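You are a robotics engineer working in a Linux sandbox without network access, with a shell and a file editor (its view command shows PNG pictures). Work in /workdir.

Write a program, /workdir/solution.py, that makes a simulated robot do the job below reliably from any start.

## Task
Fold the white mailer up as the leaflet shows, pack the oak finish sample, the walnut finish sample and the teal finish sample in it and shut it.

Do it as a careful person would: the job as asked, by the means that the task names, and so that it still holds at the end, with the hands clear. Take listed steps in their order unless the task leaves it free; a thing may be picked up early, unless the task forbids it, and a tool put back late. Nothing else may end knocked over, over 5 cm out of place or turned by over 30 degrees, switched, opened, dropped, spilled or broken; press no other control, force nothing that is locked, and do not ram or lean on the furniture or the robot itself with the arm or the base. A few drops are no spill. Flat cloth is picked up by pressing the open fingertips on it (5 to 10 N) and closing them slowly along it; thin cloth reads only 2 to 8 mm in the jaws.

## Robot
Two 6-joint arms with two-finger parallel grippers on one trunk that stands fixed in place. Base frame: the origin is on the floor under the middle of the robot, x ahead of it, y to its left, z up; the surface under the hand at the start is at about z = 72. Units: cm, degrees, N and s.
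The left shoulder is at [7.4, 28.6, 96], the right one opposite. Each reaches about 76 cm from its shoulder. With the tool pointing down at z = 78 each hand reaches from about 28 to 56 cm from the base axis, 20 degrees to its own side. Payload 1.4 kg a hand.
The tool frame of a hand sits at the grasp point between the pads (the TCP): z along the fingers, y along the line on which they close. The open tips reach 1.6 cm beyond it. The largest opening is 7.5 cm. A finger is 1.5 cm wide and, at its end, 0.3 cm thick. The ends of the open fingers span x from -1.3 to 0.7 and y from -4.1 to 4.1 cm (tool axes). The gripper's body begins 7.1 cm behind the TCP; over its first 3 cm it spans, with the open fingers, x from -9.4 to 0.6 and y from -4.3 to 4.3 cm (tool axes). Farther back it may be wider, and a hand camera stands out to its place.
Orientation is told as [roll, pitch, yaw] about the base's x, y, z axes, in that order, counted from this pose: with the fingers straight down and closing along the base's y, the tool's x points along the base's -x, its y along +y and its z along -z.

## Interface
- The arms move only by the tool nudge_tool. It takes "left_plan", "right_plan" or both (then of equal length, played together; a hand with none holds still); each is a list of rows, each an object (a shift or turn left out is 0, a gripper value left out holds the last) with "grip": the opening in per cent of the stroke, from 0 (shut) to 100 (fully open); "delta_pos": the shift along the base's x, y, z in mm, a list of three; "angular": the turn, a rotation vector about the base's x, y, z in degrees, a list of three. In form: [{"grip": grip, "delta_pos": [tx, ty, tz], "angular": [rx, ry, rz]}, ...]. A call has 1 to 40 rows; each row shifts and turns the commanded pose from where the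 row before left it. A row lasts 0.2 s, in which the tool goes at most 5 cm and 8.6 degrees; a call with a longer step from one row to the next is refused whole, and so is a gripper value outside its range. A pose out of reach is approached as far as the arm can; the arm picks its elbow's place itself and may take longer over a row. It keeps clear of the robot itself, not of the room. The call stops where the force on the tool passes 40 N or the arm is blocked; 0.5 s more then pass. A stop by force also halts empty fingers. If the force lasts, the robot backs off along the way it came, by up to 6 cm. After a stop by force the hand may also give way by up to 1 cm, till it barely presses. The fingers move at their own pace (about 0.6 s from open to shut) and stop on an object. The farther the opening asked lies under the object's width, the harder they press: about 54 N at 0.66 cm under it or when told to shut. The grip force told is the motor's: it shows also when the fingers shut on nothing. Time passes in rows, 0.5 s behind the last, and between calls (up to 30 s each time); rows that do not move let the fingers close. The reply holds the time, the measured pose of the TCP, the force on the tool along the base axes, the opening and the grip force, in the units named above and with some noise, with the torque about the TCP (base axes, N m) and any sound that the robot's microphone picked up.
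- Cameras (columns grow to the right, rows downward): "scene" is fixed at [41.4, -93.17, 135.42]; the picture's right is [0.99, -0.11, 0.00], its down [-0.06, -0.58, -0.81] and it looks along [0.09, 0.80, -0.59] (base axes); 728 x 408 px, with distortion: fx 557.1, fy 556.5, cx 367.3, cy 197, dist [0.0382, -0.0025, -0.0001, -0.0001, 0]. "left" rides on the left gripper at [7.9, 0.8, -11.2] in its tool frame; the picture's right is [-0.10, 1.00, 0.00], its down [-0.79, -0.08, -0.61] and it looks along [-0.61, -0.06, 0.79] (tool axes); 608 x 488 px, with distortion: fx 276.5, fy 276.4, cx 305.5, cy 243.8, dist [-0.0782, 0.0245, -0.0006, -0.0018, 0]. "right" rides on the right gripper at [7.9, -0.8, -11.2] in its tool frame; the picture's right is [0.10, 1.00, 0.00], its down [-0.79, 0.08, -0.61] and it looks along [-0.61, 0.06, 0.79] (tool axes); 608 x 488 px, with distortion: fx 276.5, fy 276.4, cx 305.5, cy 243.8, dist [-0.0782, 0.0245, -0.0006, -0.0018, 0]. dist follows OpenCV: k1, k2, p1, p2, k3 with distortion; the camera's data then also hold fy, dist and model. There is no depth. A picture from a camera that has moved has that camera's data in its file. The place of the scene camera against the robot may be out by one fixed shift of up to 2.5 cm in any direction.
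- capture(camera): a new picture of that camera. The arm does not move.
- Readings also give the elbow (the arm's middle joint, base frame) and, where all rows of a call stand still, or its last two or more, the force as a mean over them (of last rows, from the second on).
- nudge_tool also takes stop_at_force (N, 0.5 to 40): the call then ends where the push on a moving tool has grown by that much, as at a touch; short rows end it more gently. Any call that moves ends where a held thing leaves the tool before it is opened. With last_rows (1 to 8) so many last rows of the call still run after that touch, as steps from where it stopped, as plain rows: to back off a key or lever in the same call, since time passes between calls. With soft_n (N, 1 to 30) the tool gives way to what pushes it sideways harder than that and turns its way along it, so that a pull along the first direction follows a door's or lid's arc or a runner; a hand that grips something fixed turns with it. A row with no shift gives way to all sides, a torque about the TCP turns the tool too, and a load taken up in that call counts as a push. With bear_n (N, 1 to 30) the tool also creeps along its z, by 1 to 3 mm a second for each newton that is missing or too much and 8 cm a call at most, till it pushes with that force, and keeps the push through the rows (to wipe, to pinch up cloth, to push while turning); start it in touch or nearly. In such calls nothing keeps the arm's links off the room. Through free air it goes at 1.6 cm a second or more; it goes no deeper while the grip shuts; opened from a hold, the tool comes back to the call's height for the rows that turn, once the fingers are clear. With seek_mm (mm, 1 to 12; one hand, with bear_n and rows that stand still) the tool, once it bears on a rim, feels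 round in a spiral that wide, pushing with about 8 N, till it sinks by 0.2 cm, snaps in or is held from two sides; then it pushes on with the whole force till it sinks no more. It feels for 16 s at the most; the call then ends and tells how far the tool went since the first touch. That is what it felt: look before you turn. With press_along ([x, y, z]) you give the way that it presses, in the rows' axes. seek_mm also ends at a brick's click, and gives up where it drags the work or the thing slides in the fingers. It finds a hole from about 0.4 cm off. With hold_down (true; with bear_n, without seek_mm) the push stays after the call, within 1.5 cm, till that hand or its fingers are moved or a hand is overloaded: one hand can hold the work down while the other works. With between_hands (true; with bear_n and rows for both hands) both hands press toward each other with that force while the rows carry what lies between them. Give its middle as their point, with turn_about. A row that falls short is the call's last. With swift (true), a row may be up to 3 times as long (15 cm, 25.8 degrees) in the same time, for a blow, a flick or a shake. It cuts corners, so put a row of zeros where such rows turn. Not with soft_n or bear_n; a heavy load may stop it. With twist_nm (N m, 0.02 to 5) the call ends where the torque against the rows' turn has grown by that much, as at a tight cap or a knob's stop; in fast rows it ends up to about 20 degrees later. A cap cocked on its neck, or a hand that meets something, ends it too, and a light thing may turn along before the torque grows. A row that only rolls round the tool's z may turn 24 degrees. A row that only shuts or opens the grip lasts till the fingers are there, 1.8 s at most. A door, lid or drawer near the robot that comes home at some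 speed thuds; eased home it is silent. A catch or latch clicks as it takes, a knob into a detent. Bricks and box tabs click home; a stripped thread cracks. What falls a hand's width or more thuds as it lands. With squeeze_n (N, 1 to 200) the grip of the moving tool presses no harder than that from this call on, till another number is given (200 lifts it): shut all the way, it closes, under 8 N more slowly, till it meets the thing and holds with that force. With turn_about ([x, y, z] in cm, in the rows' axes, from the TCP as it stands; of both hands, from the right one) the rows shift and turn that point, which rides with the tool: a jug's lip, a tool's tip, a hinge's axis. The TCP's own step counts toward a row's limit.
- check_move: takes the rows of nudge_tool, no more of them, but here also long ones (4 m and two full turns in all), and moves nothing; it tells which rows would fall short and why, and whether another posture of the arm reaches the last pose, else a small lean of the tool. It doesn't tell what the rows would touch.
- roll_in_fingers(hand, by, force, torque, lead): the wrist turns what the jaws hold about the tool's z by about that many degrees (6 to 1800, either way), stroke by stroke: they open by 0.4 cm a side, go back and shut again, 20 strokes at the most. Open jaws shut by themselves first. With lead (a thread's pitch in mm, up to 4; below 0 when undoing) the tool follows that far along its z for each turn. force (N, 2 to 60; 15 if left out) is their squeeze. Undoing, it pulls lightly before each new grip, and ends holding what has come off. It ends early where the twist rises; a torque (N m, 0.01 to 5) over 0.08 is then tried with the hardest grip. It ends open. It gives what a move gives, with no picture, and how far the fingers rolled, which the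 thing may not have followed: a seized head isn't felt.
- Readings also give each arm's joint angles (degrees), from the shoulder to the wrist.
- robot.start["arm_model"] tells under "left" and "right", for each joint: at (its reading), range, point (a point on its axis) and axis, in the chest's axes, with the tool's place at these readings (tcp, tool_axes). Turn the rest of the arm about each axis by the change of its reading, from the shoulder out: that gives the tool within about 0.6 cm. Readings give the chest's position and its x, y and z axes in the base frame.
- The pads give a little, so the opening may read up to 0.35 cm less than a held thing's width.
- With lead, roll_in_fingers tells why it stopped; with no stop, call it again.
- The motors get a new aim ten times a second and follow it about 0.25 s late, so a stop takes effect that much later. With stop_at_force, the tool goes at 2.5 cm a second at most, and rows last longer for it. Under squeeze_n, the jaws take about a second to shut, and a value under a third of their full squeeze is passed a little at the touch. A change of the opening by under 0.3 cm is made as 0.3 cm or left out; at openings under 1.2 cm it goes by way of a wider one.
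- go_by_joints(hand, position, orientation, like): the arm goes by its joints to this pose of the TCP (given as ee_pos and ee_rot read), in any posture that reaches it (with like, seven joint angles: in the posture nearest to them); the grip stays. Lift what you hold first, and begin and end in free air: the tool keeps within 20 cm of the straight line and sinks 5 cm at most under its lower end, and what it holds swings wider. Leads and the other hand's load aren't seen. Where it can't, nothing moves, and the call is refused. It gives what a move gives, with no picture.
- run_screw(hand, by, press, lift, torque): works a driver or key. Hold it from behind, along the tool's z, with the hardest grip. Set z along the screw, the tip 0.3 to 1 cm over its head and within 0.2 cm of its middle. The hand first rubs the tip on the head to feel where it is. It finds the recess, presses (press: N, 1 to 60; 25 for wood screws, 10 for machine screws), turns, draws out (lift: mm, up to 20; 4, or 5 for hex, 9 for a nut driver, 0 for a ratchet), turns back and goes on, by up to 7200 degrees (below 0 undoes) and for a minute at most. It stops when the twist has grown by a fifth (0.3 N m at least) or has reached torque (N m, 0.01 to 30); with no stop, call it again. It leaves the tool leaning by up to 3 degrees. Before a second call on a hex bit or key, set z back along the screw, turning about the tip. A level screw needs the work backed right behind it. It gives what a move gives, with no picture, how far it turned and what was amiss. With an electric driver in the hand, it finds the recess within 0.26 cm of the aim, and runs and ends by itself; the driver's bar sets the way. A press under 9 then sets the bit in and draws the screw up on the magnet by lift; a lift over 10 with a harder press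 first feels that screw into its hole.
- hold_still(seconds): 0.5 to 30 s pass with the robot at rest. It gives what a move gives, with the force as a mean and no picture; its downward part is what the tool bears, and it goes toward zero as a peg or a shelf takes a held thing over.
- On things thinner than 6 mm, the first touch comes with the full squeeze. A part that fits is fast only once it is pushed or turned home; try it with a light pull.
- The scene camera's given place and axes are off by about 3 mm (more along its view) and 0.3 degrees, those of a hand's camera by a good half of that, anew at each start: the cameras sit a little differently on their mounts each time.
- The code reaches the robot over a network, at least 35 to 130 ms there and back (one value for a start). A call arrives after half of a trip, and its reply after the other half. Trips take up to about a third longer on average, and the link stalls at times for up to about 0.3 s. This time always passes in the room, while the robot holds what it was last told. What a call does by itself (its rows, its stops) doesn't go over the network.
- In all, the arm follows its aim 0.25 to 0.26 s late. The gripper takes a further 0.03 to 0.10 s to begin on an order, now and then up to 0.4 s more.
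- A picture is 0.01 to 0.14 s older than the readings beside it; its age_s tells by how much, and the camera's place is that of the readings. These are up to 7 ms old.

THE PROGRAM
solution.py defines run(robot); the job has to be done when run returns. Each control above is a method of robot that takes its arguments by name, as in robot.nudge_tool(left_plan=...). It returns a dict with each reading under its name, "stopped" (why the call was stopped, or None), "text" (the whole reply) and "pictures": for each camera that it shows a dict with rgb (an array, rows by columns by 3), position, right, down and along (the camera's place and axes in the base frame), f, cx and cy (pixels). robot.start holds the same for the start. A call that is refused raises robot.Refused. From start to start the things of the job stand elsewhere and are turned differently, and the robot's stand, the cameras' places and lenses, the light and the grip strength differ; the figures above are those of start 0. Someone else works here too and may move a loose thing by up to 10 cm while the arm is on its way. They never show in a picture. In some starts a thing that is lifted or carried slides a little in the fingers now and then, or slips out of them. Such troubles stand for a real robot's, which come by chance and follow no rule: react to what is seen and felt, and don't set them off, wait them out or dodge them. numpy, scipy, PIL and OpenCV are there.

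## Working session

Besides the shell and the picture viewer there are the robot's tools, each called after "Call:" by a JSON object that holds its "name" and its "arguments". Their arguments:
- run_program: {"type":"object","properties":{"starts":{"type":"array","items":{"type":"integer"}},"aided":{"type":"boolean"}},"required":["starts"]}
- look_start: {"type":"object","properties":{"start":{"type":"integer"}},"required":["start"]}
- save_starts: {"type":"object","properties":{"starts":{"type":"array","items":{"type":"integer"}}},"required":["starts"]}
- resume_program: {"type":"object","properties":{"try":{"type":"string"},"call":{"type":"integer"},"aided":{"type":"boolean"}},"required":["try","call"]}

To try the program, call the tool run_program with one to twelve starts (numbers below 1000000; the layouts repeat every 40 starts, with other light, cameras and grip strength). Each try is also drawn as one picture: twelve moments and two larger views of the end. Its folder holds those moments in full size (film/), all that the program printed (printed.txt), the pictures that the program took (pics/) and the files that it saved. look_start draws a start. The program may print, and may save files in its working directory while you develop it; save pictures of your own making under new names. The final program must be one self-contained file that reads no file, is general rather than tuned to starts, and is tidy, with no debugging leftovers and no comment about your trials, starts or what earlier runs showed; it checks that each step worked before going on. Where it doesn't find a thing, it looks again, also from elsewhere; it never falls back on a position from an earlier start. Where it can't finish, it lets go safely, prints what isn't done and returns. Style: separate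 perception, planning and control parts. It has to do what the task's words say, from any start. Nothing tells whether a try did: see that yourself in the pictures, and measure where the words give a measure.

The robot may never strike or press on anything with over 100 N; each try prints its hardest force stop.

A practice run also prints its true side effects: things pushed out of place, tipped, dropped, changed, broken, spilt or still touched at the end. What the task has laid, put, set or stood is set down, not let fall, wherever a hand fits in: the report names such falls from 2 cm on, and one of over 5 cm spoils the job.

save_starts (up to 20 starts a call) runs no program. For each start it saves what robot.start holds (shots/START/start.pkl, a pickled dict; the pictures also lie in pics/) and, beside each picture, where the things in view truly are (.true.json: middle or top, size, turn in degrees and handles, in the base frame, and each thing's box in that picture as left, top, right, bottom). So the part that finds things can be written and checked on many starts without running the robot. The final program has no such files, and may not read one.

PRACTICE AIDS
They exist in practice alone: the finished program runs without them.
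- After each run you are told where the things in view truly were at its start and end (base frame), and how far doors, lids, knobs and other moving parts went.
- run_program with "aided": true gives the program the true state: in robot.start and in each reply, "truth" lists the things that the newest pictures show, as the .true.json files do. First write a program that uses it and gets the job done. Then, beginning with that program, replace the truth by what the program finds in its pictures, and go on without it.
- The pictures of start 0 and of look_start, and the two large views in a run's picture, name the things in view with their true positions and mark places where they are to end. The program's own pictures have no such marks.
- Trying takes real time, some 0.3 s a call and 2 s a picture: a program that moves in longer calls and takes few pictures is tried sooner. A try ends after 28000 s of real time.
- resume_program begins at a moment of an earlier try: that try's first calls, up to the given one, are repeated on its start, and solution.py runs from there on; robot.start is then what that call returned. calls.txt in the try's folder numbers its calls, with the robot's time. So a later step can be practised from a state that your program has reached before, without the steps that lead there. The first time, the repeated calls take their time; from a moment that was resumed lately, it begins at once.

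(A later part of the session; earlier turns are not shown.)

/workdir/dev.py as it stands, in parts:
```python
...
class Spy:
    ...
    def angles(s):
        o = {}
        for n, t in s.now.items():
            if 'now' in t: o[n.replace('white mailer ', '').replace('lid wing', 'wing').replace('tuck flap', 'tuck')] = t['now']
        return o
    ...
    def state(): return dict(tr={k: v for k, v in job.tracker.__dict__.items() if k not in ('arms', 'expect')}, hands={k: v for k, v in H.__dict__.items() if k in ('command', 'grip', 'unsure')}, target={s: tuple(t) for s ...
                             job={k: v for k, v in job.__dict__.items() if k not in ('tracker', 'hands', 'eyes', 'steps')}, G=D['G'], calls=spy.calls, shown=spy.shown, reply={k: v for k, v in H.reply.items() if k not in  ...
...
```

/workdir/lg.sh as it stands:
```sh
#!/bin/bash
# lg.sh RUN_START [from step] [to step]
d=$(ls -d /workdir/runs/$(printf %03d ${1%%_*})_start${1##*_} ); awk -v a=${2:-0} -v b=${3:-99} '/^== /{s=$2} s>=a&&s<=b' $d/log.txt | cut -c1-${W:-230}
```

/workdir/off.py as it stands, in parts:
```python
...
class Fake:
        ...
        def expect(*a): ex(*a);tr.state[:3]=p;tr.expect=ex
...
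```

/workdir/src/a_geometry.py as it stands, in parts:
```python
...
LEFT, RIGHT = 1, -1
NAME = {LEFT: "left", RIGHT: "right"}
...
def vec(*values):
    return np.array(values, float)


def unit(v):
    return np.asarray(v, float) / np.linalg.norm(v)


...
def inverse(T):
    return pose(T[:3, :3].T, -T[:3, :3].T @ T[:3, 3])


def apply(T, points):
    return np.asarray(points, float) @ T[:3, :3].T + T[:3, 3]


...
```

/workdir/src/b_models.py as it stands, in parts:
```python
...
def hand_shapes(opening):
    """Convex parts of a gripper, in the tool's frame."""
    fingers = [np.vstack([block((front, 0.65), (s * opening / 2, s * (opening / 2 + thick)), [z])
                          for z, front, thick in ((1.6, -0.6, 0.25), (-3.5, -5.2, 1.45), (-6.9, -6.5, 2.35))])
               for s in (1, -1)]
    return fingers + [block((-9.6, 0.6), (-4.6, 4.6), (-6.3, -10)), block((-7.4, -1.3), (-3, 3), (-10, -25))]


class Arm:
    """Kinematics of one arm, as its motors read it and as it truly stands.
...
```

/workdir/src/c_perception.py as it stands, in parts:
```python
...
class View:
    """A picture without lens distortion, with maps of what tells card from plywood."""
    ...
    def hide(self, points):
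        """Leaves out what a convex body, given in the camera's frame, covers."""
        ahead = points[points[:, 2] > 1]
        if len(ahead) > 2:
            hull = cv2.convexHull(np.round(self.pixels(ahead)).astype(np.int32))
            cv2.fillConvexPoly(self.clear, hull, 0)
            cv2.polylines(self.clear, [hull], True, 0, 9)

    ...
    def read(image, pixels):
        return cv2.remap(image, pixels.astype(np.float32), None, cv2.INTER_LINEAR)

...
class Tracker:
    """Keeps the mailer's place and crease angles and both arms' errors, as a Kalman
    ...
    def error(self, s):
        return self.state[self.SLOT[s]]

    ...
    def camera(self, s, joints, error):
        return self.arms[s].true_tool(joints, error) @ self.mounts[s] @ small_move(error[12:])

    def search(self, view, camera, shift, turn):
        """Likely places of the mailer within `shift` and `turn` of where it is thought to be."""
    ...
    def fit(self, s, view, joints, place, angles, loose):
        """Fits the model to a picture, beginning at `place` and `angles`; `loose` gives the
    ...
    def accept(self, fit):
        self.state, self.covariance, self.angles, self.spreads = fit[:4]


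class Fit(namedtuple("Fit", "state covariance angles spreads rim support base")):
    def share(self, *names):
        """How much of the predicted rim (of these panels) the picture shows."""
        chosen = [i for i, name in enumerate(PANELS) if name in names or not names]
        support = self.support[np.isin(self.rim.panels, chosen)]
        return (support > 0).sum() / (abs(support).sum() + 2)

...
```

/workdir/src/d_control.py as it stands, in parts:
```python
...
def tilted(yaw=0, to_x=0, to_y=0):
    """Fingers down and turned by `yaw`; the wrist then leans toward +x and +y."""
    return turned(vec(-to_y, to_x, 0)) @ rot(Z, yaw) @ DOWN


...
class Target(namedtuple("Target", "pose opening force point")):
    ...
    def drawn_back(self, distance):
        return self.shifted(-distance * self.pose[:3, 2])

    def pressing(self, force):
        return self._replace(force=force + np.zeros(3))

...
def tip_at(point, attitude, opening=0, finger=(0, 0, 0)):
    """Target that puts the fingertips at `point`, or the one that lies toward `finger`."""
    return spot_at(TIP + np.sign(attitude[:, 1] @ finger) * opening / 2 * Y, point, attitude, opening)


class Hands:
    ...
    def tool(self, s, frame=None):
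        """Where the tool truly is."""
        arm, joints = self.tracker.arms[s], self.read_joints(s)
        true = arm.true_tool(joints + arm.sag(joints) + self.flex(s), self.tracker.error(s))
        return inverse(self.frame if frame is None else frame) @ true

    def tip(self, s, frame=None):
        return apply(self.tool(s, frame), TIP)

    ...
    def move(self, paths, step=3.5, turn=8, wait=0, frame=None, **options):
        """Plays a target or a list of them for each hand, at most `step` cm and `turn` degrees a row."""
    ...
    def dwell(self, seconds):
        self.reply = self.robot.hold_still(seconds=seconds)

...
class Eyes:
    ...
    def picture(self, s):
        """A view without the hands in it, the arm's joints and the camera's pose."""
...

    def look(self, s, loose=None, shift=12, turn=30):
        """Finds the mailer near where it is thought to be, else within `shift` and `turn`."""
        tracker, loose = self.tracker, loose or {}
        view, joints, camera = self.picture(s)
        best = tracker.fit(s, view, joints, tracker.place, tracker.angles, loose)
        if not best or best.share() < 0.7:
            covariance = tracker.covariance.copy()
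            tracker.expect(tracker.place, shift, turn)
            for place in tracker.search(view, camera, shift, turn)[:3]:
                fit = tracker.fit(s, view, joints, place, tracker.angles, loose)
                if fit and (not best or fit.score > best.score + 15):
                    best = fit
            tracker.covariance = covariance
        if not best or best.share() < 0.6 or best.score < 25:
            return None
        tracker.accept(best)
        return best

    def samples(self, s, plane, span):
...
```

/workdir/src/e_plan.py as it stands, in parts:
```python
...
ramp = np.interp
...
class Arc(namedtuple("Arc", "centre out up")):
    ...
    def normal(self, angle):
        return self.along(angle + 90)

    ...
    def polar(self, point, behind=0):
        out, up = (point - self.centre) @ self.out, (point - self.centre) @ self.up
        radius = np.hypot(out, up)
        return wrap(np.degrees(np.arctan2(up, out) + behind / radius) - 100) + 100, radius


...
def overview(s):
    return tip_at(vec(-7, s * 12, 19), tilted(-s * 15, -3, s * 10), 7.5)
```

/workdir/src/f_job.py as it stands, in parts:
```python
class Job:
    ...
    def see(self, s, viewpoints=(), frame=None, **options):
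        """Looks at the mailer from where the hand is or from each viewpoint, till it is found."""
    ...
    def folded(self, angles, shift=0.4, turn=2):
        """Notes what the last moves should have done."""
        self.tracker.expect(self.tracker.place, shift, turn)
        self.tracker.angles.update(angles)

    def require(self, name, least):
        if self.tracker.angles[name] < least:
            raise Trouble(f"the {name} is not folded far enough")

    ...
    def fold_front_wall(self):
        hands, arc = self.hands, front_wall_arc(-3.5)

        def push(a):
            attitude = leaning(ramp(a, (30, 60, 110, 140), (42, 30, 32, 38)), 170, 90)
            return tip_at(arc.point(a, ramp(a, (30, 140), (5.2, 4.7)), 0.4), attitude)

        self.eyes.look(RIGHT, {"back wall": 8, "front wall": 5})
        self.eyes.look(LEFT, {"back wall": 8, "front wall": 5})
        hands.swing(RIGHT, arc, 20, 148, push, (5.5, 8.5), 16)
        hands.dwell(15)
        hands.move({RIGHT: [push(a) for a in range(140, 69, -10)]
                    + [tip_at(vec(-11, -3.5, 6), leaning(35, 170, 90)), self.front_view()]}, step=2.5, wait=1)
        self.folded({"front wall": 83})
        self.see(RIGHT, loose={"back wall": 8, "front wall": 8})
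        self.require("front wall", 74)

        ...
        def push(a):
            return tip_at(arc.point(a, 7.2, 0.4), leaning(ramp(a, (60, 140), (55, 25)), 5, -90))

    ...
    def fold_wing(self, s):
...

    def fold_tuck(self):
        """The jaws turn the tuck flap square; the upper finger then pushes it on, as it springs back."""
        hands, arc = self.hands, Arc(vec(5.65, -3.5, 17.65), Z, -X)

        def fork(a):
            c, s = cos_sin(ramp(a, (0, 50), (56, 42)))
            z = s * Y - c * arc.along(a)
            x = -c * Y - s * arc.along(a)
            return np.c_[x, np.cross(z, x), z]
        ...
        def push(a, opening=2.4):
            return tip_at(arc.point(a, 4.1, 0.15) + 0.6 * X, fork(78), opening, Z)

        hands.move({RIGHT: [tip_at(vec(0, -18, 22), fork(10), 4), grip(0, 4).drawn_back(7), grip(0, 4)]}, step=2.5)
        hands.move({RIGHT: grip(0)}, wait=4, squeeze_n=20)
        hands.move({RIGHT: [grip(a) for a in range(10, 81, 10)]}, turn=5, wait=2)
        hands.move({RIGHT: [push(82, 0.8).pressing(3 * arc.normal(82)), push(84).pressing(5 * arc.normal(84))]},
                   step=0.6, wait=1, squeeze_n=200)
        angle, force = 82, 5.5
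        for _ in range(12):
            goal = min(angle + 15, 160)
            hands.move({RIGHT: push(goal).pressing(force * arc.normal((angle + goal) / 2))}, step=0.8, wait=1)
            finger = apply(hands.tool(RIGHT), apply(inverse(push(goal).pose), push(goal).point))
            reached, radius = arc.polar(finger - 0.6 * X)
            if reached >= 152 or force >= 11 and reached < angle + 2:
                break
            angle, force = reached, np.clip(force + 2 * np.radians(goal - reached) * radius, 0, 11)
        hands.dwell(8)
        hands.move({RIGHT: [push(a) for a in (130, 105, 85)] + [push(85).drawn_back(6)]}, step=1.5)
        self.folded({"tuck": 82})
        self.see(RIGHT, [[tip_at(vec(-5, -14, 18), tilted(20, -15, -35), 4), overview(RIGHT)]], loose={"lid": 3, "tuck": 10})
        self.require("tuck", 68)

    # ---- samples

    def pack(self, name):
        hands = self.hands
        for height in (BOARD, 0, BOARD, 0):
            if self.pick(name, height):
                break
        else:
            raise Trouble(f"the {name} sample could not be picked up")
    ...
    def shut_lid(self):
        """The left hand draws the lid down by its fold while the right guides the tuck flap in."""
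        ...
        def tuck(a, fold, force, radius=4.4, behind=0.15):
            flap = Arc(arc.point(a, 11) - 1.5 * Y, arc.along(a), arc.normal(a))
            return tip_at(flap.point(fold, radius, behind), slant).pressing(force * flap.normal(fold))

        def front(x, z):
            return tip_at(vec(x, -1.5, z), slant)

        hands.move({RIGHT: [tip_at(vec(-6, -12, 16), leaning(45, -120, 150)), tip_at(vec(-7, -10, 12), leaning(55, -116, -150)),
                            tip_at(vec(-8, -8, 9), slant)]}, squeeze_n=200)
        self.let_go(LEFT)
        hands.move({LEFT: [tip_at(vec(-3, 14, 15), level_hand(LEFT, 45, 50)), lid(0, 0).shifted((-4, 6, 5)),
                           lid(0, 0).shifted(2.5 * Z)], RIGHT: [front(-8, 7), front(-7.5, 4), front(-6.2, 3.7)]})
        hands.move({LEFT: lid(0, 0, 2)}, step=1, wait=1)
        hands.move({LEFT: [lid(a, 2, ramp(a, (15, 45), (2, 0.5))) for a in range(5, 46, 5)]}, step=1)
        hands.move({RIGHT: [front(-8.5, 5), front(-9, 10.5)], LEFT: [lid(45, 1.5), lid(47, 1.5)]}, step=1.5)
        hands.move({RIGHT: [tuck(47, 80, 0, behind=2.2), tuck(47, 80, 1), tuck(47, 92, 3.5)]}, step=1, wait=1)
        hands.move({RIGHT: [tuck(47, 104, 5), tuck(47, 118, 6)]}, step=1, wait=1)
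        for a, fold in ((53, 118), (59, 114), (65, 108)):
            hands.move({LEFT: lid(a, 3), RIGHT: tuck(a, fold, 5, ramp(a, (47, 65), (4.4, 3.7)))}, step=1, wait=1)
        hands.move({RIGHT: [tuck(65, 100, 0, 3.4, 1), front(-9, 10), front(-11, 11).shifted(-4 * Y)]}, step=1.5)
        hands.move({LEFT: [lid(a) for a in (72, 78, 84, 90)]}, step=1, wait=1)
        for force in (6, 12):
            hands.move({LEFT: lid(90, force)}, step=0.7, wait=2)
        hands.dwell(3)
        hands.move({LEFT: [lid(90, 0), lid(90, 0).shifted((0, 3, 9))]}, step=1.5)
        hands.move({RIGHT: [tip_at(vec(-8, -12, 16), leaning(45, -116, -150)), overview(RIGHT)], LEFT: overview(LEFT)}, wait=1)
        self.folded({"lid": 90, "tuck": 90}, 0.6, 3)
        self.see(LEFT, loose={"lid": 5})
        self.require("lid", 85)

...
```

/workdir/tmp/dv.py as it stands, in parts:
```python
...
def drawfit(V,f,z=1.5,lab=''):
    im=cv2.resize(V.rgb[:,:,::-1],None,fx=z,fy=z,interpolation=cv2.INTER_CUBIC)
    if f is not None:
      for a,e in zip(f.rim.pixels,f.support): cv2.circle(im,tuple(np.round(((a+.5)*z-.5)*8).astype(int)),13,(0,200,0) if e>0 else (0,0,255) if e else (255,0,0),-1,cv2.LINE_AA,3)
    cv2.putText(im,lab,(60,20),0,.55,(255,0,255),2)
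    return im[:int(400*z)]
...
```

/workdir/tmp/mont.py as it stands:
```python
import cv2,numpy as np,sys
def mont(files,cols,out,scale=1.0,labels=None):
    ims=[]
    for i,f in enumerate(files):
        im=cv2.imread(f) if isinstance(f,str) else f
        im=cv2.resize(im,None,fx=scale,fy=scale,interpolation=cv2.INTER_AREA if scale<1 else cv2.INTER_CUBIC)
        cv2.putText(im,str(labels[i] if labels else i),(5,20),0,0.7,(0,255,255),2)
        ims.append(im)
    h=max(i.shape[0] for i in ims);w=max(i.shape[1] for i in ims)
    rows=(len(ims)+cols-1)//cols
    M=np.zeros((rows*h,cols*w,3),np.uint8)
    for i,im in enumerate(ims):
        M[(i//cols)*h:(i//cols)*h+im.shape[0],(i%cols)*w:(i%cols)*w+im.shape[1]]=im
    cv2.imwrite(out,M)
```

```bash
cd /workdir; cat tmp/dv.py; cat off.py; cat fake.py
```

```text
import sys,pickle,glob,time;sys.path.insert(0,'/workdir/tmp')
for f in sorted(glob.glob('/workdir/src/[a-d]_*.py')): exec(compile(open(f).read(),f,'exec'))
from geo import start,truth,mframe
from mont import mont
np.set_printoptions(precision=2,suppress=True,linewidth=200)
def drawfit(V,f,z=1.5,lab=''):
    im=cv2.resize(V.rgb[:,:,::-1],None,fx=z,fy=z,interpolation=cv2.INTER_CUBIC)
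    if f is not None:
      for a,e in zip(f.rim.pixels,f.support): cv2.circle(im,tuple(np.round(((a+.5)*z-.5)*8).astype(int)),13,(0,200,0) if e>0 else (0,0,255) if e else (255,0,0),-1,cv2.LINE_AA,3)
    cv2.putText(im,lab,(60,20),0,.55,(255,0,255),2)
    return im[:int(400*z)]
def trueplace(T): c,a=mframe(T);return np.r_[c,wrap(np.degrees(a)+90)]
"""offline check: off.py START [-v] [seed]"""
import sys,pickle,numpy as np,os,glob
sys.path.insert(0,'/workdir/tmp')
import model as M; from geo import truth,start,mframe
from scipy.spatial.transform import Rotation as Rot
PLAT=dict(p=M.box((-20,15),(-36,36),(79,85.3)))
VERB='-v' in sys.argv;CARDS='-c' in sys.argv
class Fake:
    class Refused(Exception): pass
    def __init__(s,n,seed):
        st=start(n);s.start=st;s.T=truth(n);s.t=0;s.seed=seed;s.out=[];s.hist=[]
        s.P={h:M.H(M.rmat(st[h+'_ee_rot']),st[h+'_ee_pos']) for h in M.KIN}; s.q={h:np.delete(st[h+'_joint angles'],2) for h in M.KIN}; s.o={h:7.5 for h in M.KIN}
    def attach(s,job,g):
        s.job=job;s.g=g;tr=job.tracker;c,a=mframe(s.T);p=np.r_[c,g['wrap'](np.degrees(a)+90)]
        if s.seed: tr.state[3:]+=np.random.default_rng(s.seed).normal(size=36)*np.tile(g['Arm'].SPREAD,2)
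        ex=tr.expect
        def expect(*a): ex(*a);tr.state[:3]=p;tr.expect=ex
        tr.expect=expect
        def samples(h,plane,span):
            return {k:np.r_[np.array(s.T[k+' finish sample']['centre'][:2])-plane[:2,3],s.T[k+' finish sample']['yaw']] for k in g['SAMPLES']}
        job.eyes.samples=samples
        aim=g['Arm'].aim;s.miss=s.lean=0
        def aim0(arm,goal,force,point,joints,error):
            c,j=aim(arm,goal,force*0,point,joints,error);T=arm.true_tool(j+arm.sag(j),error)
            s.miss=max(s.miss,np.linalg.norm(g['apply'](T@g['inverse'](goal),point)-point));s.lean=max(s.lean,np.linalg.norm(g['turn_vector'](T[:3,:3]@goal[:3,:3].T)));return c,j
        g['Arm'].aim=aim0
    def reply(s):
        r=dict(t=round(s.t,1),stopped=None,text='',pictures={})
        for h in M.KIN:
            r.update({h+'_ee_pos':s.P[h][:3,3].copy(),h+'_ee_rot':Rot.from_matrix(s.P[h][:3,:3]@M.R0).as_euler('xyz',degrees=True),h+'_opening':s.o[h],h+'_joint angles':np.insert(s.q[h],2,0)})
        w=s.g['caller']() or ''
        if w.startswith(('pick','pack')): r['right_opening']=max(5.2,s.o['right'])
        if w.startswith('press_hom'): r['text']='click'
        return r
    def hold_still(s,seconds): s.t+=seconds;return s.reply()
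    def nudge_tool(s,left_plan=None,right_plan=None,**kw):
        pl={h:p for h,p in (('left',left_plan),('right',right_plan)) if p}; n=len(next(iter(pl.values()))); s.t+=0.2*n+0.6;g=s.g;tr=s.job.tracker
        cl=(99,'','');pc=(99,'');err=0;low=(99,'');lim={h:99 for h in pl};cards={};S_={'left':1,'right':-1}
        PP=g['panel_poses'](tr.angles);ob={k:M.ap(g['on_table'](tr.place)@PP[k],[[x,y,z] for x,y in P.outline for z in(0,.3)]) for k,P in g['PANELS'].items()}
        ob.update({k:M.ap(g['on_table'](v),M.box((-4,4),(-2.6,2.6),(0,3))) for k,v in s.job.samples.items() if k not in s.job.packed})
        for i in range(n):
            for h,p in pl.items():
                r=p[i];T=s.P[h];T[:3,3]+=np.array(r.get('delta_pos',[0,0,0]))/10;T[:3,:3]=Rot.from_rotvec(r.get('angular',[0,0,0]),degrees=True).as_matrix()@T[:3,:3]
                if 'grip' in r: s.o[h]=r['grip']*0.075
                s.q[h],e=M.KIN[h].ik(T,s.q[h]);err=max(err,e);lim[h]=min(lim[h],np.abs(s.q[h][:,None]-M.KIN[h].lim).min())
            if i%2==0 or i==n-1:
                S={h:M.arm_shapes(h,s.q[h],s.o[h]) for h in M.KIN}
                cl=min(cl,M.clearance(S['left'],S['right'],skip=()))
                for h in pl:
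                    pc=min(pc,M.clearance({k:v for k,v in S[h].items() if k not in('upper','elbow')},PLAT,skip=())[:2])
                    pc=min(pc,(min(v[:,0].min() for k,v in S[h].items() if k in('cam','rod','motor','m5','rail'))-11,'x11'))
                    arm=tr.arms[S_[h]];Tt=arm.true_tool(s.q[h]+arm.sag(s.q[h]),tr.error(S_[h]));hs={k:M.ap(Tt,v) for k,v in M.hand_shapes(s.o[h]).items()}
                    low=min(low,min((v[:,2].min()-72,k) for k,v in hs.items() if k not in('f1','f2')))
                    if CARDS:
                        for k,v in ob.items():
                            d=M.clearance(hs,{k:v},skip=())
                            if d[0]<.6: key=h[0]+'.'+(k if ' ' not in k else ''.join(w[0] for w in k.split()))+('' if d[1] in('f1','f2') else ':'+d[1]);cards[key]=min(cards.get(key,9),d[0])
        bad=err>0.1 or s.miss>.3 or cl[0]<2.5 or pc[0]<2 or low[0]<0.5
        if bad or VERB or cards or s.lean>2: print('!!' if bad else '  ',g['caller'](),*(['ik%.1f'%err]*bool(err>.1)+['miss%.1f'%s.miss]*bool(s.miss>.3)+['lean%.0f'%s.lean]*bool(s.lean>2)+['arms %.1f %s %s'%cl]*(cl[0]<4)+['plat %.1f %s'%pc]*bool(pc[0]<3)+['low %.1f %s'%low]*bool(low[0]<1)),*['%s%s'%(k,'' if d<.05 else '~%.1f'%d) for k,d in cards.items()],*[f'{h[0]}{np.round(s.q[h]).astype(int)}' for h in pl if bad or VERB],np.round(tr.place) if bad else '')
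        s.miss=s.lean=0
        return s.reply()
if __name__=='__main__':
    a=[int(x) for x in sys.argv[1:] if x[0]!='-'];os.chdir('/tmp');open('log.txt','w')
    src=''.join(open(f).read() for f in sorted(glob.glob('/workdir/src/[a-z]_*.py')))+open('/workdir/dev.py').read()+'FAKE=True\n'
    f=Fake(a[0],a[1] if len(a)>1 else 0);g={};exec(compile(src,'/workdir/solution.py','exec'),g);g['run'](f);print('time',round(f.t))
"""offline check: python fake.py START [x y]"""
import sys,pickle,numpy as np,os
sys.path.insert(0,'/workdir/tmp')
import model as M; from geo import truth,start
from scipy.spatial.transform import Rotation as Rot
PLAT=dict(p=M.box((-20,15),(-36,36),(79,85.3)))
class Fake:
    class Refused(Exception): pass
    fake=True
    def __init__(s,st,T):
        s.start=dict(st,truth=list(T.values())); s.T=T; s.tag=''; s.obst=None; s.t=0
        s.P={h:M.H(M.rmat(st[h+'_ee_rot']),st[h+'_ee_pos']) for h in M.KIN}; s.q={h:np.delete(st[h+'_joint angles'],2) for h in M.KIN}; s.o={h:7.5 for h in M.KIN}; s.hist=[]; s.sunk={}
    def reply(s):
        r=dict(t=round(s.t,1),stopped=None,text='',truth=list(s.T.values()),pictures={})
        for h in M.KIN:
            r.update({h+'_ee_pos':s.P[h][:3,3].copy(),h+'_ee_rot':Rot.from_matrix(s.P[h][:3,:3]@M.R0).as_euler('xyz',degrees=True),h+'_force':[0,0,0],h+'_opening':s.o[h],h+'_finger_force':0,h+'_joint angles':np.insert(s.q[h],2,0)})
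        return r
    def setcmd(s,cmd):
        for h,(p,R) in cmd.items(): s.P[h]=M.H(R,p)
    def capture(s,camera): return s.reply()
    def hold_still(s,seconds): s.t+=seconds;return s.reply()
    def nudge_tool(s,left_plan=None,right_plan=None,**kw):
        pl={h:p for h,p in (('left',left_plan),('right',right_plan)) if p}; n=len(next(iter(pl.values()))); s.t+=0.2*n+0.6
        bc=(99,'','');cl=(99,);pc=(99,);err=0;low=(99,);lim={h:99 for h in pl}
        for i in range(n):
            for h,p in pl.items():
                r=p[i];T=s.P[h];T[:3,3]+=np.array(r.get('delta_pos',[0,0,0]))/10;T[:3,:3]=Rot.from_rotvec(r.get('angular',[0,0,0]),degrees=True).as_matrix()@T[:3,:3]
                if 'grip' in r: s.o[h]=r['grip']*0.075
                s.sunk[h]=max(0,72-min(M.ap(T,[0,g*s.o[h]/2,1.6])[2] for g in(1,-1)));s.q[h],e=M.KIN[h].ik(T,s.q[h]);err=max(err,e);lim[h]=min(lim[h],np.abs(s.q[h][:,None]-M.KIN[h].lim).min())
            if i%2==0 or i==n-1:
                S={h:M.arm_shapes(h,s.q[h],s.o[h]) for h in M.KIN}
                cl=min(cl,M.clearance(S['left'],S['right'],skip=()))
                for h in pl:
                    if s.obst is not None: bc=min(bc,M.clearance({h[0]+'.'+k:v for k,v in S[h].items()},s.obst,skip=()))
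                    pc=min(pc,M.clearance({k:v for k,v in S[h].items() if k not in('upper','elbow')},PLAT,skip=()))
                    pc=min(pc,(min(v[:,0].min() for k,v in S[h].items() if k in('cam','rod','motor','m5','rail'))-13,'x13'))
                    low=min(low,min((v[:,2].min()-72+s.sunk[h],k) for k,v in S[h].items() if k not in('f1','f2')))
        s.hist.append((s.tag,{h:M.arm_shapes(h,s.q[h],s.o[h]) for h in M.KIN}))
        bad=err>0.1 or cl[0]<1.5 or pc[0]<2 or low[0]<0.3 or bc[0]<0.7
        if bad or VERB: print('!!' if bad else '  ',s.tag,'ik%.1f'%err,'arms %.1f %s %s'%cl,'plat %.1f %s'%pc[:2],'low %.1f %s'%low,'card %.1f %s %s'%bc if bc[0]<90 else '',*[f'{h[0]}{np.round(s.q[h]).astype(int)} lim{lim[h]:.0f}' for h in pl])
        return s.reply()
VERB='-v' in sys.argv
if __name__=='__main__':
    a=[x for x in sys.argv[1:] if x!='-v'];T=truth(int(a[0]))
    if len(a)>1: T['white mailer'].update(tilt=0,centre=[float(a[1]),float(a[2]),72.1],yaw=-90+(float(a[3]) if len(a)>3 else 0))
    st=start(int(a[0]))
    if 'None' not in open('/workdir/resume.py').read(): r=pickle.load(open('/workdir/tmp/resume.pkl','rb'));st.update(r);T.update({t['name']:t for t in r.get('truth',[])})
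    f=Fake(st,T);g={};exec(open('/workdir/solution.py').read(),g);os.chdir('/tmp');g['run'](f);print('time',round(f.t))
    pickle.dump(f.hist,open('/workdir/tmp/hist.pkl','wb'))
```

```bash
cd /workdir; cat > tmp/t1.py <<'E'
exec(open('/workdir/tmp/dv.py').read())
def load(run):
    d=glob.glob('/workdir/runs/%03d_start%s'%run)[0]
    P=pickle.load(open(d+'/pics.pkl','rb'));ck=pickle.load(open(d+'/ck.pkl','rb'))
    tr=Tracker.__new__(Tracker);tr.__dict__.update(ck[0]['tr']);M=ck[0]['model']
    tr.arms={s:Arm(M['arm_model'][n],np.array(M['chest position'],float)) for s,n in NAME.items()}
    return P,tr
def setup(tr,p):
    V=View(dict(p['pic'],rgb=cv2.imdecode(p['png'],1)));tr.state=p['state'].copy();tr.covariance=p['cov'].copy();tr.angles=dict(p['angles'])
    cam=tr.camera(p['s'],p['joints'],tr.error(p['s']))
    for h,(T,o) in p['tools'].items():
        for sh in hand_shapes(o): V.hide(apply(inverse(cam)@T,sh))
    return V,cam
E
cat > tmp/t2.py <<'E'
exec(open('/workdir/tmp/t1.py').read())
P,tr=load((81,21));p=P[12];V,cam=setup(tr,p);ims=[]
for lid in (91,85,80,74,68):
    A=dict(tr.angles,lid=lid,tuck=90+.65*(91-lid))
    f=tr.fit(p['s'],V,p['joints'],tr.place,A,{'lid':2});print(lid,f.angles['lid'],f.share(),f.share('lid'),f.score)
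    if lid in(91,74): ims.append(drawfit(V,f,1.3,str(lid)))
cv2.imwrite('/workdir/z.png',np.hstack(ims))
E
rm -f z.png; python tmp/t2.py
```

```text
91 91.10421352717752 0.8590604026845637 0.8947368421052632 109
85 85.10244376412976 0.8639455782312925 0.85 109
80 75.5998963537679 0.950354609929078 0.9310344827586207 129
74 74.48532295379262 0.9507042253521126 0.9333333333333333 130
68 72.96574437330892 0.9305555555555556 0.9 126
```

View /workdir/z.png

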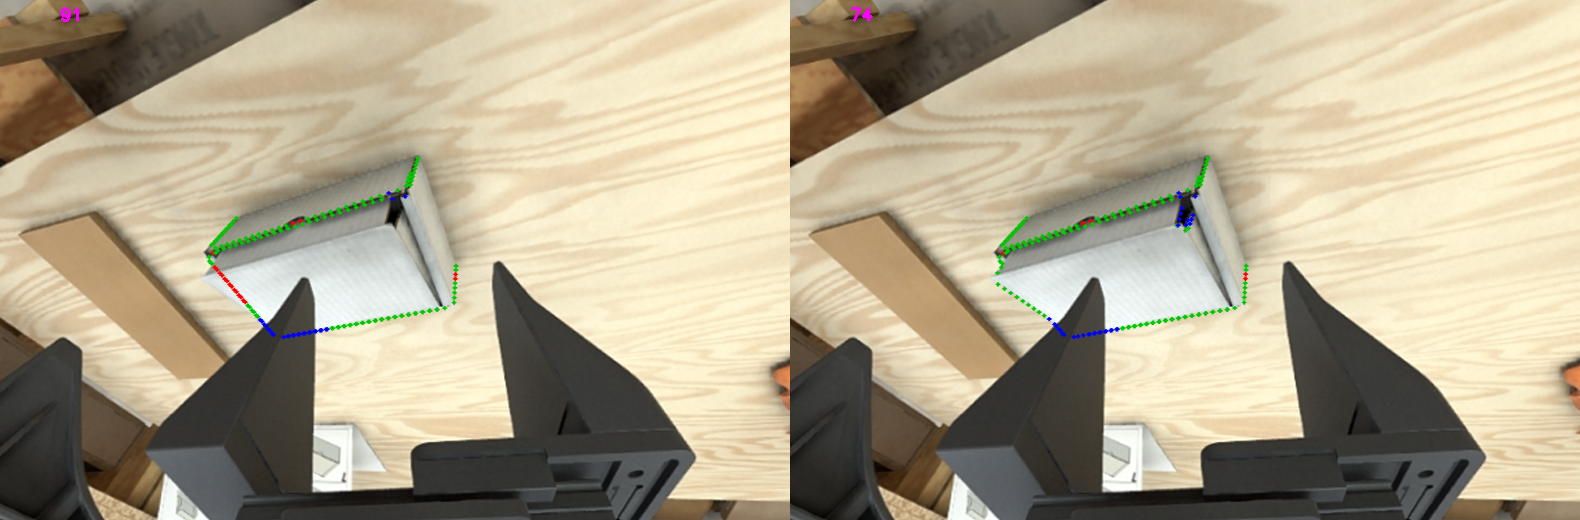

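```bash
cd /workdir; python - <<'E'
import re
def sub(f,a,b,n=1):
    s=open(f).read(); assert s.count(a)>=1,(f,a); open(f,'w').write(s.replace(a,b) if n==0 else s.replace(a,b,n))
f='src/d_control.py'
sub(f,'''    def look(self, s, loose=None, shift=12, turn=30):
        """Finds the mailer near where it is thought to be, else within `shift` and `turn`."""
        tracker, loose = self.tracker, loose or {}
        view, joints, camera = self.picture(s)
        best = tracker.fit(s, view, joints, tracker.place, tracker.angles, loose)
        if not best or best.share() < 0.7:
            covariance = tracker.covariance.copy()
            tracker.expect(tracker.place, shift, turn)
            for place in tracker.search(view, camera, shift, turn)[:3]:
                fit = tracker.fit(s, view, joints, place, tracker.angles, loose)
                if fit and (not best or fit.score > best.score + 15):
                    best = fit
            tracker.covariance = covariance
        if not best or best.share() < 0.6 or best.score < 25:
            return None
        tracker.accept(best)
        return best
''','''    def look(self, s, loose=None, others=(), shift=12, turn=30):
        """Finds the mailer near where it is thought to be, else within `shift` and `turn`.
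        `others` are crease angles that it may have in place of those expected."""
        tracker, loose = self.tracker, loose or {}
        view, joints, camera = self.picture(s)

        def better(best, place, angles, margin):
            fit = tracker.fit(s, view, joints, place, angles, loose)
            return fit if fit and (not best or fit.score > best.score + margin) else best

        best = better(None, tracker.place, tracker.angles, 0)
        covariance = tracker.covariance.copy()
        if not best or best.share() < 0.7:
            tracker.expect(tracker.place, shift, turn)
            for place in tracker.search(view, camera, shift, turn)[:3]:
                best = better(best, place, tracker.angles, 15)
        for other in others if best else ():
            best = better(best, best.state[:3], {**best.angles, **other}, 5)
        tracker.covariance = covariance
        if not best or best.share() < 0.6 or best.score < 25:
            return None
        tracker.accept(best)
        return best
''')
f='src/f_job.py'
s=open(f).read()
a=s.index('        angle, force = 82, 5.5');b=s.index('    # ---- samples')
s=s[:a]+'''        angle, force = 82, 5.5
        for _ in range(12):
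            goal = min(angle + 12, peak)
            hands.move({RIGHT: push(goal).pressing(force * arc.normal((angle + goal) / 2))}, step=0.8, wait=1)
            finger = apply(hands.tool(RIGHT), apply(inverse(push(goal).pose), push(goal).point))
            reached, radius = arc.polar(finger - 0.6 * X)
            if reached >= peak - 3 or force >= 11 and reached < angle + 2:
                break
            angle, force = reached, np.clip(force + 2 * np.radians(goal - reached) * radius, 0, 11)
        hands.move({RIGHT: [push(a) for a in (95, 80, 65)] + [push(65).drawn_back(6)]}, step=1.5)
        self.folded({"tuck": 63})
        self.see(RIGHT, [[tip_at(vec(-5, -14, 19), tilted(20, -15, -35), 4), overview(RIGHT)]], loose={"lid": 3, "tuck": 10})
        self.require("tuck", 52)

'''+s[b:]
s=s.replace('def fold_tuck(self):','def fold_tuck(self, peak=108):')
a=s.index('        hands.move({RIGHT: [front(-8.5, 5)');b=s.index('        hands.move({RIGHT: [tuck(65, 100')
s=s[:a]+'''        rest = self.tracker.angles["tuck"]
        hands.move({RIGHT: [front(-8.5, 5), front(-10, 9), tuck(45, rest, 0, 8.3), tuck(45, rest, 0, 7, 2), tuck(45, rest, 0, 4.6, 1.8)],
                    LEFT: [lid(45, 1.5), lid(47, 1.5)]}, step=1.8)
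        force, folds = 3, np.linspace(rest, 116, 5)
        hands.move({RIGHT: [tuck(45, fold, push) for fold, push in zip(folds, np.linspace(0.5, force, 5))]}, step=1, wait=1)
        for a, fold in ((47, 116), (47, 116), (47, 116), (53, 116), (59, 113), (65, 107)):
            aimed = hands.aimed(RIGHT)
            force = np.clip(force + 2.2 * (aimed.point - hands.tip(RIGHT)) @ unit(aimed.force), 1, 8)
            hands.move({LEFT: lid(a, 3), RIGHT: tuck(a, fold, force, ramp(a, (47, 65), (4.4, 3.7)))}, step=1, wait=1)
'''+s[b:]
s=s.replace('''        hands.dwell(3)
        hands.move({LEFT: [lid(90, 0)''','''        hands.dwell(15)
        hands.move({LEFT: [lid(90, 0)''')
s=s.replace('''self.see(LEFT, loose={"lid": 5})''','''self.see(LEFT, loose={"lid": 3}, others=[{"lid": a, "tuck": 150 - a / 1.5} for a in (82, 74, 66)])''')
open(f,'w').write(s)
E
python off.py 21 2>&1 | tail -20; python build.py resume=81_21:20
```

```text
!! stand_bac:1001 arms 2.2 rail f1 r[45 75 35 31 73 70] [41. 11. 80.]
!! fold_fron:1045 arms 2.3 f2 f1 r[35 54 89  4 69 61] [41. 11. 80.]
!! let_go:1115 arms 1.8 root m5 l[ 18  12 128  31  66 -70] [40. 11.  0.]
!! clamp_ear:1224 arms 2.4 root m5 l[  9   7 109  59  80  -5] [40. 11.  0.]
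   fold_ear:1138 lean9 
!! shut_lid:1412 arms 1.8 cam rail r[ 48  28 136 -39  77 -94] [42.  7.  0.]
The mailer is folded, packed and shut.
time 512
resume 081_start21 call 285
```

Call:
{"name": "resume_program", "arguments": {"try": "081_start21", "call": 285, "aided": true}}

```text
start 21: the program ran to its end; ended at 640 s after 32 calls; force stops 0; side effects: none; picture: runs/082_start21/film.png
truly, at the start (base frame, cm): white mailer middle [40.7, 5.3, 72.1], turned -67.0 degrees; oak finish sample middle [36.9, -24.5, 74.2], turned -94.0 degrees; white mailer inside top [41.0, 5.5, 72.3], turned -67.0 degrees; walnut finish sample middle [45.8, -25.0, 74.2], turned -94.0 degrees; teal finish sample middle [54.8, -25.6, 74.2], turned -94.0 degrees; white mailer front wall middle [32.5, 1.8, 72.1], turned to 0.0 degrees (shut 90.0, open 0.0); white mailer left front ear middle [27.9, 12.9, 72.1], turned to -0.0 degrees (shut 90.0, open 0.0); sample board middle [45.8, -25.0, 72.7], turned -94.0 degrees; white mailer right front ear middle [37.3, -9.2, 72.1], turned to -0.0 degrees (shut 90.0, open 0.0); white mailer left outer wall middle [35.5, 17.3, 72.1], turned to -0.0 degrees (shut 90.0, open 0.0); white mailer right inner wall middle [48.6, -13.3, 72.1], turned to 0.0 degrees (shut 90.0, open 0.0); white mailer left wall top middle [34.1, 20.6, 72.1], turned to 0.0 degrees (shut 90.0, open 0.0); white mailer right wall top middle [47.2, -10.0, 72.1], turned to 0.0 degrees (shut 90.0, open 0.0); white mailer right outer wall middle [45.8, -6.7, 72.1], turned to -0.0 degrees (shut 90.0, open 0.0); white mailer left inner wall middle [32.7, 23.9, 72.1], turned to 0.0 degrees (shut 90.0, open 0.0); white mailer back wall middle [48.9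, 8.8, 72.1], turned to -0.0 degrees (shut 90.0, open 0.0)
truly, at the end (base frame, cm): white mailer middle [42.6, 7.9, 72.2], turned -85.0 degrees; oak finish sample middle [43.2, 7.1, 73.1], turned -175.0 degrees; walnut finish sample middle [43.3, 7.1, 74.7], turned -175.0 degrees; teal finish sample middle [42.9, 7.1, 76.3], turned -175.0 degrees; white mailer right lid wing middle [44.6, -3.1, 81.9], turned to -4.0 degrees (shut 90.0, open 0.0); white mailer tuck flap middle [36.3, 7.4, 84.3], turned to 46.6 degrees (shut 90.0, open 0.0); white mailer left lid wing middle [41.5, 16.5, 79.8], turned to 91.4 degrees (shut 90.0, open 0.0); white mailer left wall top middle [41.8, 17.4, 78.7], turned to 83.4 degrees (shut 90.0, open 0.0); white mailer right wall top middle [43.4, -1.6, 78.6], turned to 95.0 degrees (shut 90.0, open 0.0); white mailer lid middle [43.6, 8.0, 81.8], turned to 54.0 degrees (shut 90.0, open 0.0); white mailer left outer wall middle [41.8, 17.7, 75.4], turned to 89.6 degrees (shut 90.0, open 0.0); white mailer left inner wall middle [41.9, 17.0, 75.5], turned to 95.9 degrees (shut 90.0, open 0.0); white mailer right outer wall middle [43.4, -1.9, 75.4], turned to 89.6 degrees (shut 90.0, open 0.0); white mailer front wall middle [37.0, 7.4, 75.4], turned to 91.1 degrees (shut 90.0, open 0.0); white mailer back wall middle [48.2, 8.4, 75.4], turned to 91.2 degrees (shut 90.0, open 0.0); sample board middle [45.8, -25.0, 72.7], turned -94.0 degrees
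truly, parts that move: white mailer front wall turns from 90 (shut) to 0 (open) degrees: 0 at the start, 0 to 91.2 on the way, 91.1 at the end; white mailer left front ear turns from 90 (shut) to 0 (open) degrees: -0 at the start, -1.3 to 148.5 on the way, 89.5 at the end; white mailer right front ear turns from 90 (shut) to 0 (open) degrees: -0 at the start, -0 to 90.4 on the way, 89.5 at the end; white mailer left outer wall turns from 90 (shut) to 0 (open) degrees: -0 at the start, -0 to 90.4 on the way, 89.6 at the end; white mailer right inner wall turns from 90 (shut) to 0 (open) degrees: 0 at the start, 0 to 107.8 on the way, 84.4 at the end; white mailer left wall top turns from 90 (shut) to 0 (open) degrees: 0 at the start, 0 to 99.1 on the way, 83.4 at the end; white mailer right wall top turns from 90 (shut) to 0 (open) degrees: 0 at the start, 0 to 98.5 on the way, 95 at the end; white mailer right outer wall turns from 90 (shut) to 0 (open) degrees: -0 at the start, -0 to 90.4 on the way, 89.6 at the end
Stopped, as the mailer was not found. Not done: shut the lid.
```

```bash
cd /workdir; ./lg.sh 82_21
```

```text
== 20 fold the tuck flap call 285
555#286 fold_tuck:1304 R[6. -3.5 22.]l56e[0.3 -0. 0.4] o4.0 bw=91 lid=1 rw=39 B[0.1 0.7 1.]
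558#287 fold_tuck:1305 R[6. -3.6 21.5]l56 o0.2 lid=-2
564#288 fold_tuck:1306 R[2.3 -3.8 18.4]l83e[0.5 -0.3 0.1] o0.2 lid=0 tuck=79
567#289 fold_tuck:1307 R[2.3 -3.5 17.3]l82 o2.5
568#290 fold_tuck:1312 R[2.3 -3.6 16.4]l82 o2.5 tuck=98
569#291 fold_tuck:1312 R[2.4 -3.7 15.3]l81e[0.4 -0.2 -0.4] o2.5 lid=3 tuck=117
572#292 fold_tuck:1318 R[-1.5 -7.3 19.1]l81e[0.5 0.2 -0.2] o2.4 bw=89 tuck=60
577#293 fold_tuck:1320 R[-6.6 -12. 18.9]l11 o7.5 lid=2
LOOK 0 right share 0.70 score 59 [43. 8.3 0.9] B[0. -0. 0.7] lid 2/2 tuck 60/? rw 96/39
== 21 shut the lid call 294
583#295 shut_lid:1401 R[-7.3 -8. 9.1]l55e[0.7 -0. 0.1]
585#296 let_go:1113 L[-2.5 9.4 5.5]l54 o0.9
586#297 let_go:1114 L[-2.4 9.4 5.7]l55 o3.0
588#298 let_go:1115 L[-4.4 8.8 10.6]l55 o3.0
592#299 shut_lid:1404 L[7.2 -0.6 19.7]l52 R[-6. -1.4 3.6]l55
593#300 shut_lid:1406 L[7.3 -0.5 17.1]l51 tuck=71
596#301 shut_lid:1407 L[1.8 -0.7 16.4]l57e[2.3 -0.2 2.6] bw=91 fw=90 lid=26 riw=84 rwt=95 tuck=60 tilt2
599#302 shut_lid:1409 R[-6.4 -1.5 15.3]l55e[0.6 0. 0.3] L[1.3 -0.9 16.1]l57e[2. -0.5 2.6] rw=32 B[-0.7 -0.5 0.7]
602#303 shut_lid:1412 R[-2.8 -2.5 9.7]l54e[0.9 -1. -0.6] lid=27 rw=29 tuck=56 B[-0.4 -0.4 3.6]
604#304 shut_lid:1416 L[1.5 -0.9 16.1]l57e[2.2 -0.4 2.6] R[-3.2 -2.4 9.4]l53e[0.7 -0.9 -0.6]
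604#305 shut_lid:1416 L[1.4 -0.8 16.]l57e[2.1 -0.4 2.5] R[-3.2 -2.4 9.4]l53e[0.7 -0.9 -0.6] rw=28
606#306 shut_lid:1416 L[1.4 -0.8 16.]l57e[2.1 -0.4 2.5] R[-3.2 -2.4 9.4]l53e[0.7 -0.9 -0.6]
607#307 shut_lid:1416 L[1.2 -0.9 16.]l58e[2.5 -0.7 3.4] R[-3.6 -2.4 8.3]l53e[0.5 -0.9 -0.9] lid=30 rw=26 tuck=64
608#308 shut_lid:1416 L[0.9 -0.9 15.8]l60e[2.7 -1. 4.1] R[-3.8 -2.3 7.9]l54e[0.7 -0.8 -0.5] lid=32 rw=23 tuck=66
609#309 shut_lid:1416 L[0.6 -0.9 15.5]l61e[2.9 -1. 4.7] R[-4.1 -2.1 7.4]l54e[0.9 -0.6 -0.2] lid=34 rw=19
611#310 shut_lid:1417 R[-10.4 -5.5 10.5]l55e[0.6 0. -0.5] lid=52 rw=2 tuck=56
613#311 shut_lid:1418 L[-2.8 -0.5 7.9]l54e[0.5 -0.5 0.9] lid=83
615#312 shut_lid:1420 L[-2.7 -0.2 7.6]l53e[0.5 -0.2 0.6] lid=85
617#313 shut_lid:1420 L[-2.7 -0.2 7.5]l53e[0.5 -0.2 0.5] tuck=46
635#315 shut_lid:1422 L[-3.5 2.7 16.1]l52 lid=54 rw=-4
640#316 shut_lid:1423 R[-6.6 -12. 19.2]l10 o7.5 L[-7.2 11.7 19.4]l11 o7.5
LOOK 1 left FAILED [43. 8.3 0.9] B[-0.5 -0.3 3.6] lid 90/54 rw 96/-4 tuck 90/47 rwt 81/95 riw 98/84
!! TROUBLE the mailer was not found
END t 640 cpu 2 bw=91 fw=90 lbe=89 rbe=89 rfe=90 rw=-4 lfe=89 row=90 liw=97 low=90 lwt=83 lid=54 riw=84 rwt=95 lw=92 tuck=46
```

```bash
cd /workdir; cat > x1.py <<'E'
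def x_1(job, spy):
    job.folded({}, 1, 3)
    job.see(RIGHT, [overview(RIGHT)], loose={"right wing": 10, "lid": 2}, others=[{"right wing": a} for a in (10, 35, 60)])
    job.fold_wing(RIGHT); job.fold_tuck(); job.shut_lid()
EXPERIMENT = x_1
E
python build.py resume=81_21:20 x=x1
```

```text
resume 081_start21 call 285
```

Call:
{"name": "resume_program", "arguments": {"try": "081_start21", "call": 285, "aided": true}}

```text
start 21: the program ran to its end; ended at 676 s after 50 calls; force stops 0; side effects: none; picture: runs/083_start21/film.png
truly, at the start (base frame, cm): white mailer middle [40.7, 5.3, 72.1], turned -67.0 degrees; oak finish sample middle [36.9, -24.5, 74.2], turned -94.0 degrees; white mailer inside top [41.0, 5.5, 72.3], turned -67.0 degrees; walnut finish sample middle [45.8, -25.0, 74.2], turned -94.0 degrees; teal finish sample middle [54.8, -25.6, 74.2], turned -94.0 degrees; white mailer front wall middle [32.5, 1.8, 72.1], turned to 0.0 degrees (shut 90.0, open 0.0); white mailer left front ear middle [27.9, 12.9, 72.1], turned to -0.0 degrees (shut 90.0, open 0.0); sample board middle [45.8, -25.0, 72.7], turned -94.0 degrees; white mailer right front ear middle [37.3, -9.2, 72.1], turned to -0.0 degrees (shut 90.0, open 0.0); white mailer left outer wall middle [35.5, 17.3, 72.1], turned to -0.0 degrees (shut 90.0, open 0.0); white mailer right inner wall middle [48.6, -13.3, 72.1], turned to 0.0 degrees (shut 90.0, open 0.0); white mailer left wall top middle [34.1, 20.6, 72.1], turned to 0.0 degrees (shut 90.0, open 0.0); white mailer right wall top middle [47.2, -10.0, 72.1], turned to 0.0 degrees (shut 90.0, open 0.0); white mailer right outer wall middle [45.8, -6.7, 72.1], turned to -0.0 degrees (shut 90.0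, open 0.0); white mailer left inner wall middle [32.7, 23.9, 72.1], turned to 0.0 degrees (shut 90.0, open 0.0); white mailer back wall middle [48.9, 8.8, 72.1], turned to -0.0 degrees (shut 90.0, open 0.0)
truly, at the end (base frame, cm): white mailer left wall top middle [42.8, 17.6, 78.7], turned to 83.4 degrees (shut 90.0, open 0.0); white mailer right wall top middle [43.7, -1.4, 78.7], turned to 80.8 degrees (shut 90.0, open 0.0); white mailer left lid wing middle [42.9, 16.8, 76.0], turned to 91.4 degrees (shut 90.0, open 0.0); white mailer right lid wing middle [43.7, -0.5, 76.0], turned to 91.0 degrees (shut 90.0, open 0.0); white mailer left outer wall middle [42.7, 18.0, 75.4], turned to 89.6 degrees (shut 90.0, open 0.0); white mailer left inner wall middle [42.8, 17.3, 75.5], turned to 95.9 degrees (shut 90.0, open 0.0); white mailer right inner wall middle [43.7, -1.0, 75.6], turned to 98.5 degrees (shut 90.0, open 0.0); white mailer right outer wall middle [43.7, -1.7, 75.4], turned to 89.6 degrees (shut 90.0, open 0.0); white mailer lid middle [43.3, 8.1, 78.4], turned to 91.3 degrees (shut 90.0, open 0.0); white mailer front wall middle [37.5, 7.9, 75.4], turned to 89.3 degrees (shut 90.0, open 0.0); white mailer tuck flap middle [37.8, 7.9, 75.3], turned to 88.3 degrees (shut 90.0, open 0.0); white mailer back wall middle [48.8, 8.4, 75.4], turned to 91.1 degrees (shut 90.0, open 0.0); sample board middle [45.8, -25.0, 72.7], turned -94.0 degrees
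truly, parts that move: white mailer front wall turns from 90 (shut) to 0 (open) degrees: 0 at the start, 0 to 89.6 on the way, 89.3 at the end; white mailer left front ear turns from 90 (shut) to 0 (open) degrees: -0 at the start, -0 to 90 on the way, 89.5 at the end; white mailer right front ear turns from 90 (shut) to 0 (open) degrees: -0 at the start, -0 to -0 on the way, -0 at the end; white mailer left outer wall turns from 90 (shut) to 0 (open) degrees: -0 at the start, -0 to 90.4 on the way, 89.6 at the end; white mailer right inner wall turns from 90 (shut) to 0 (open) degrees: 0 at the start, 0 to 98.5 on the way, 98.5 at the end; white mailer left wall top turns from 90 (shut) to 0 (open) degrees: 0 at the start, 0 to 83.9 on the way, 83.4 at the end; white mailer right wall top turns from 90 (shut) to 0 (open) degrees: 0 at the start, 0 to 80.8 on the way, 80.8 at the end; white mailer right outer wall turns from 90 (shut) to 0 (open) degrees: -0 at the start, -0 to 89.6 on the way, 89.6 at the end
```

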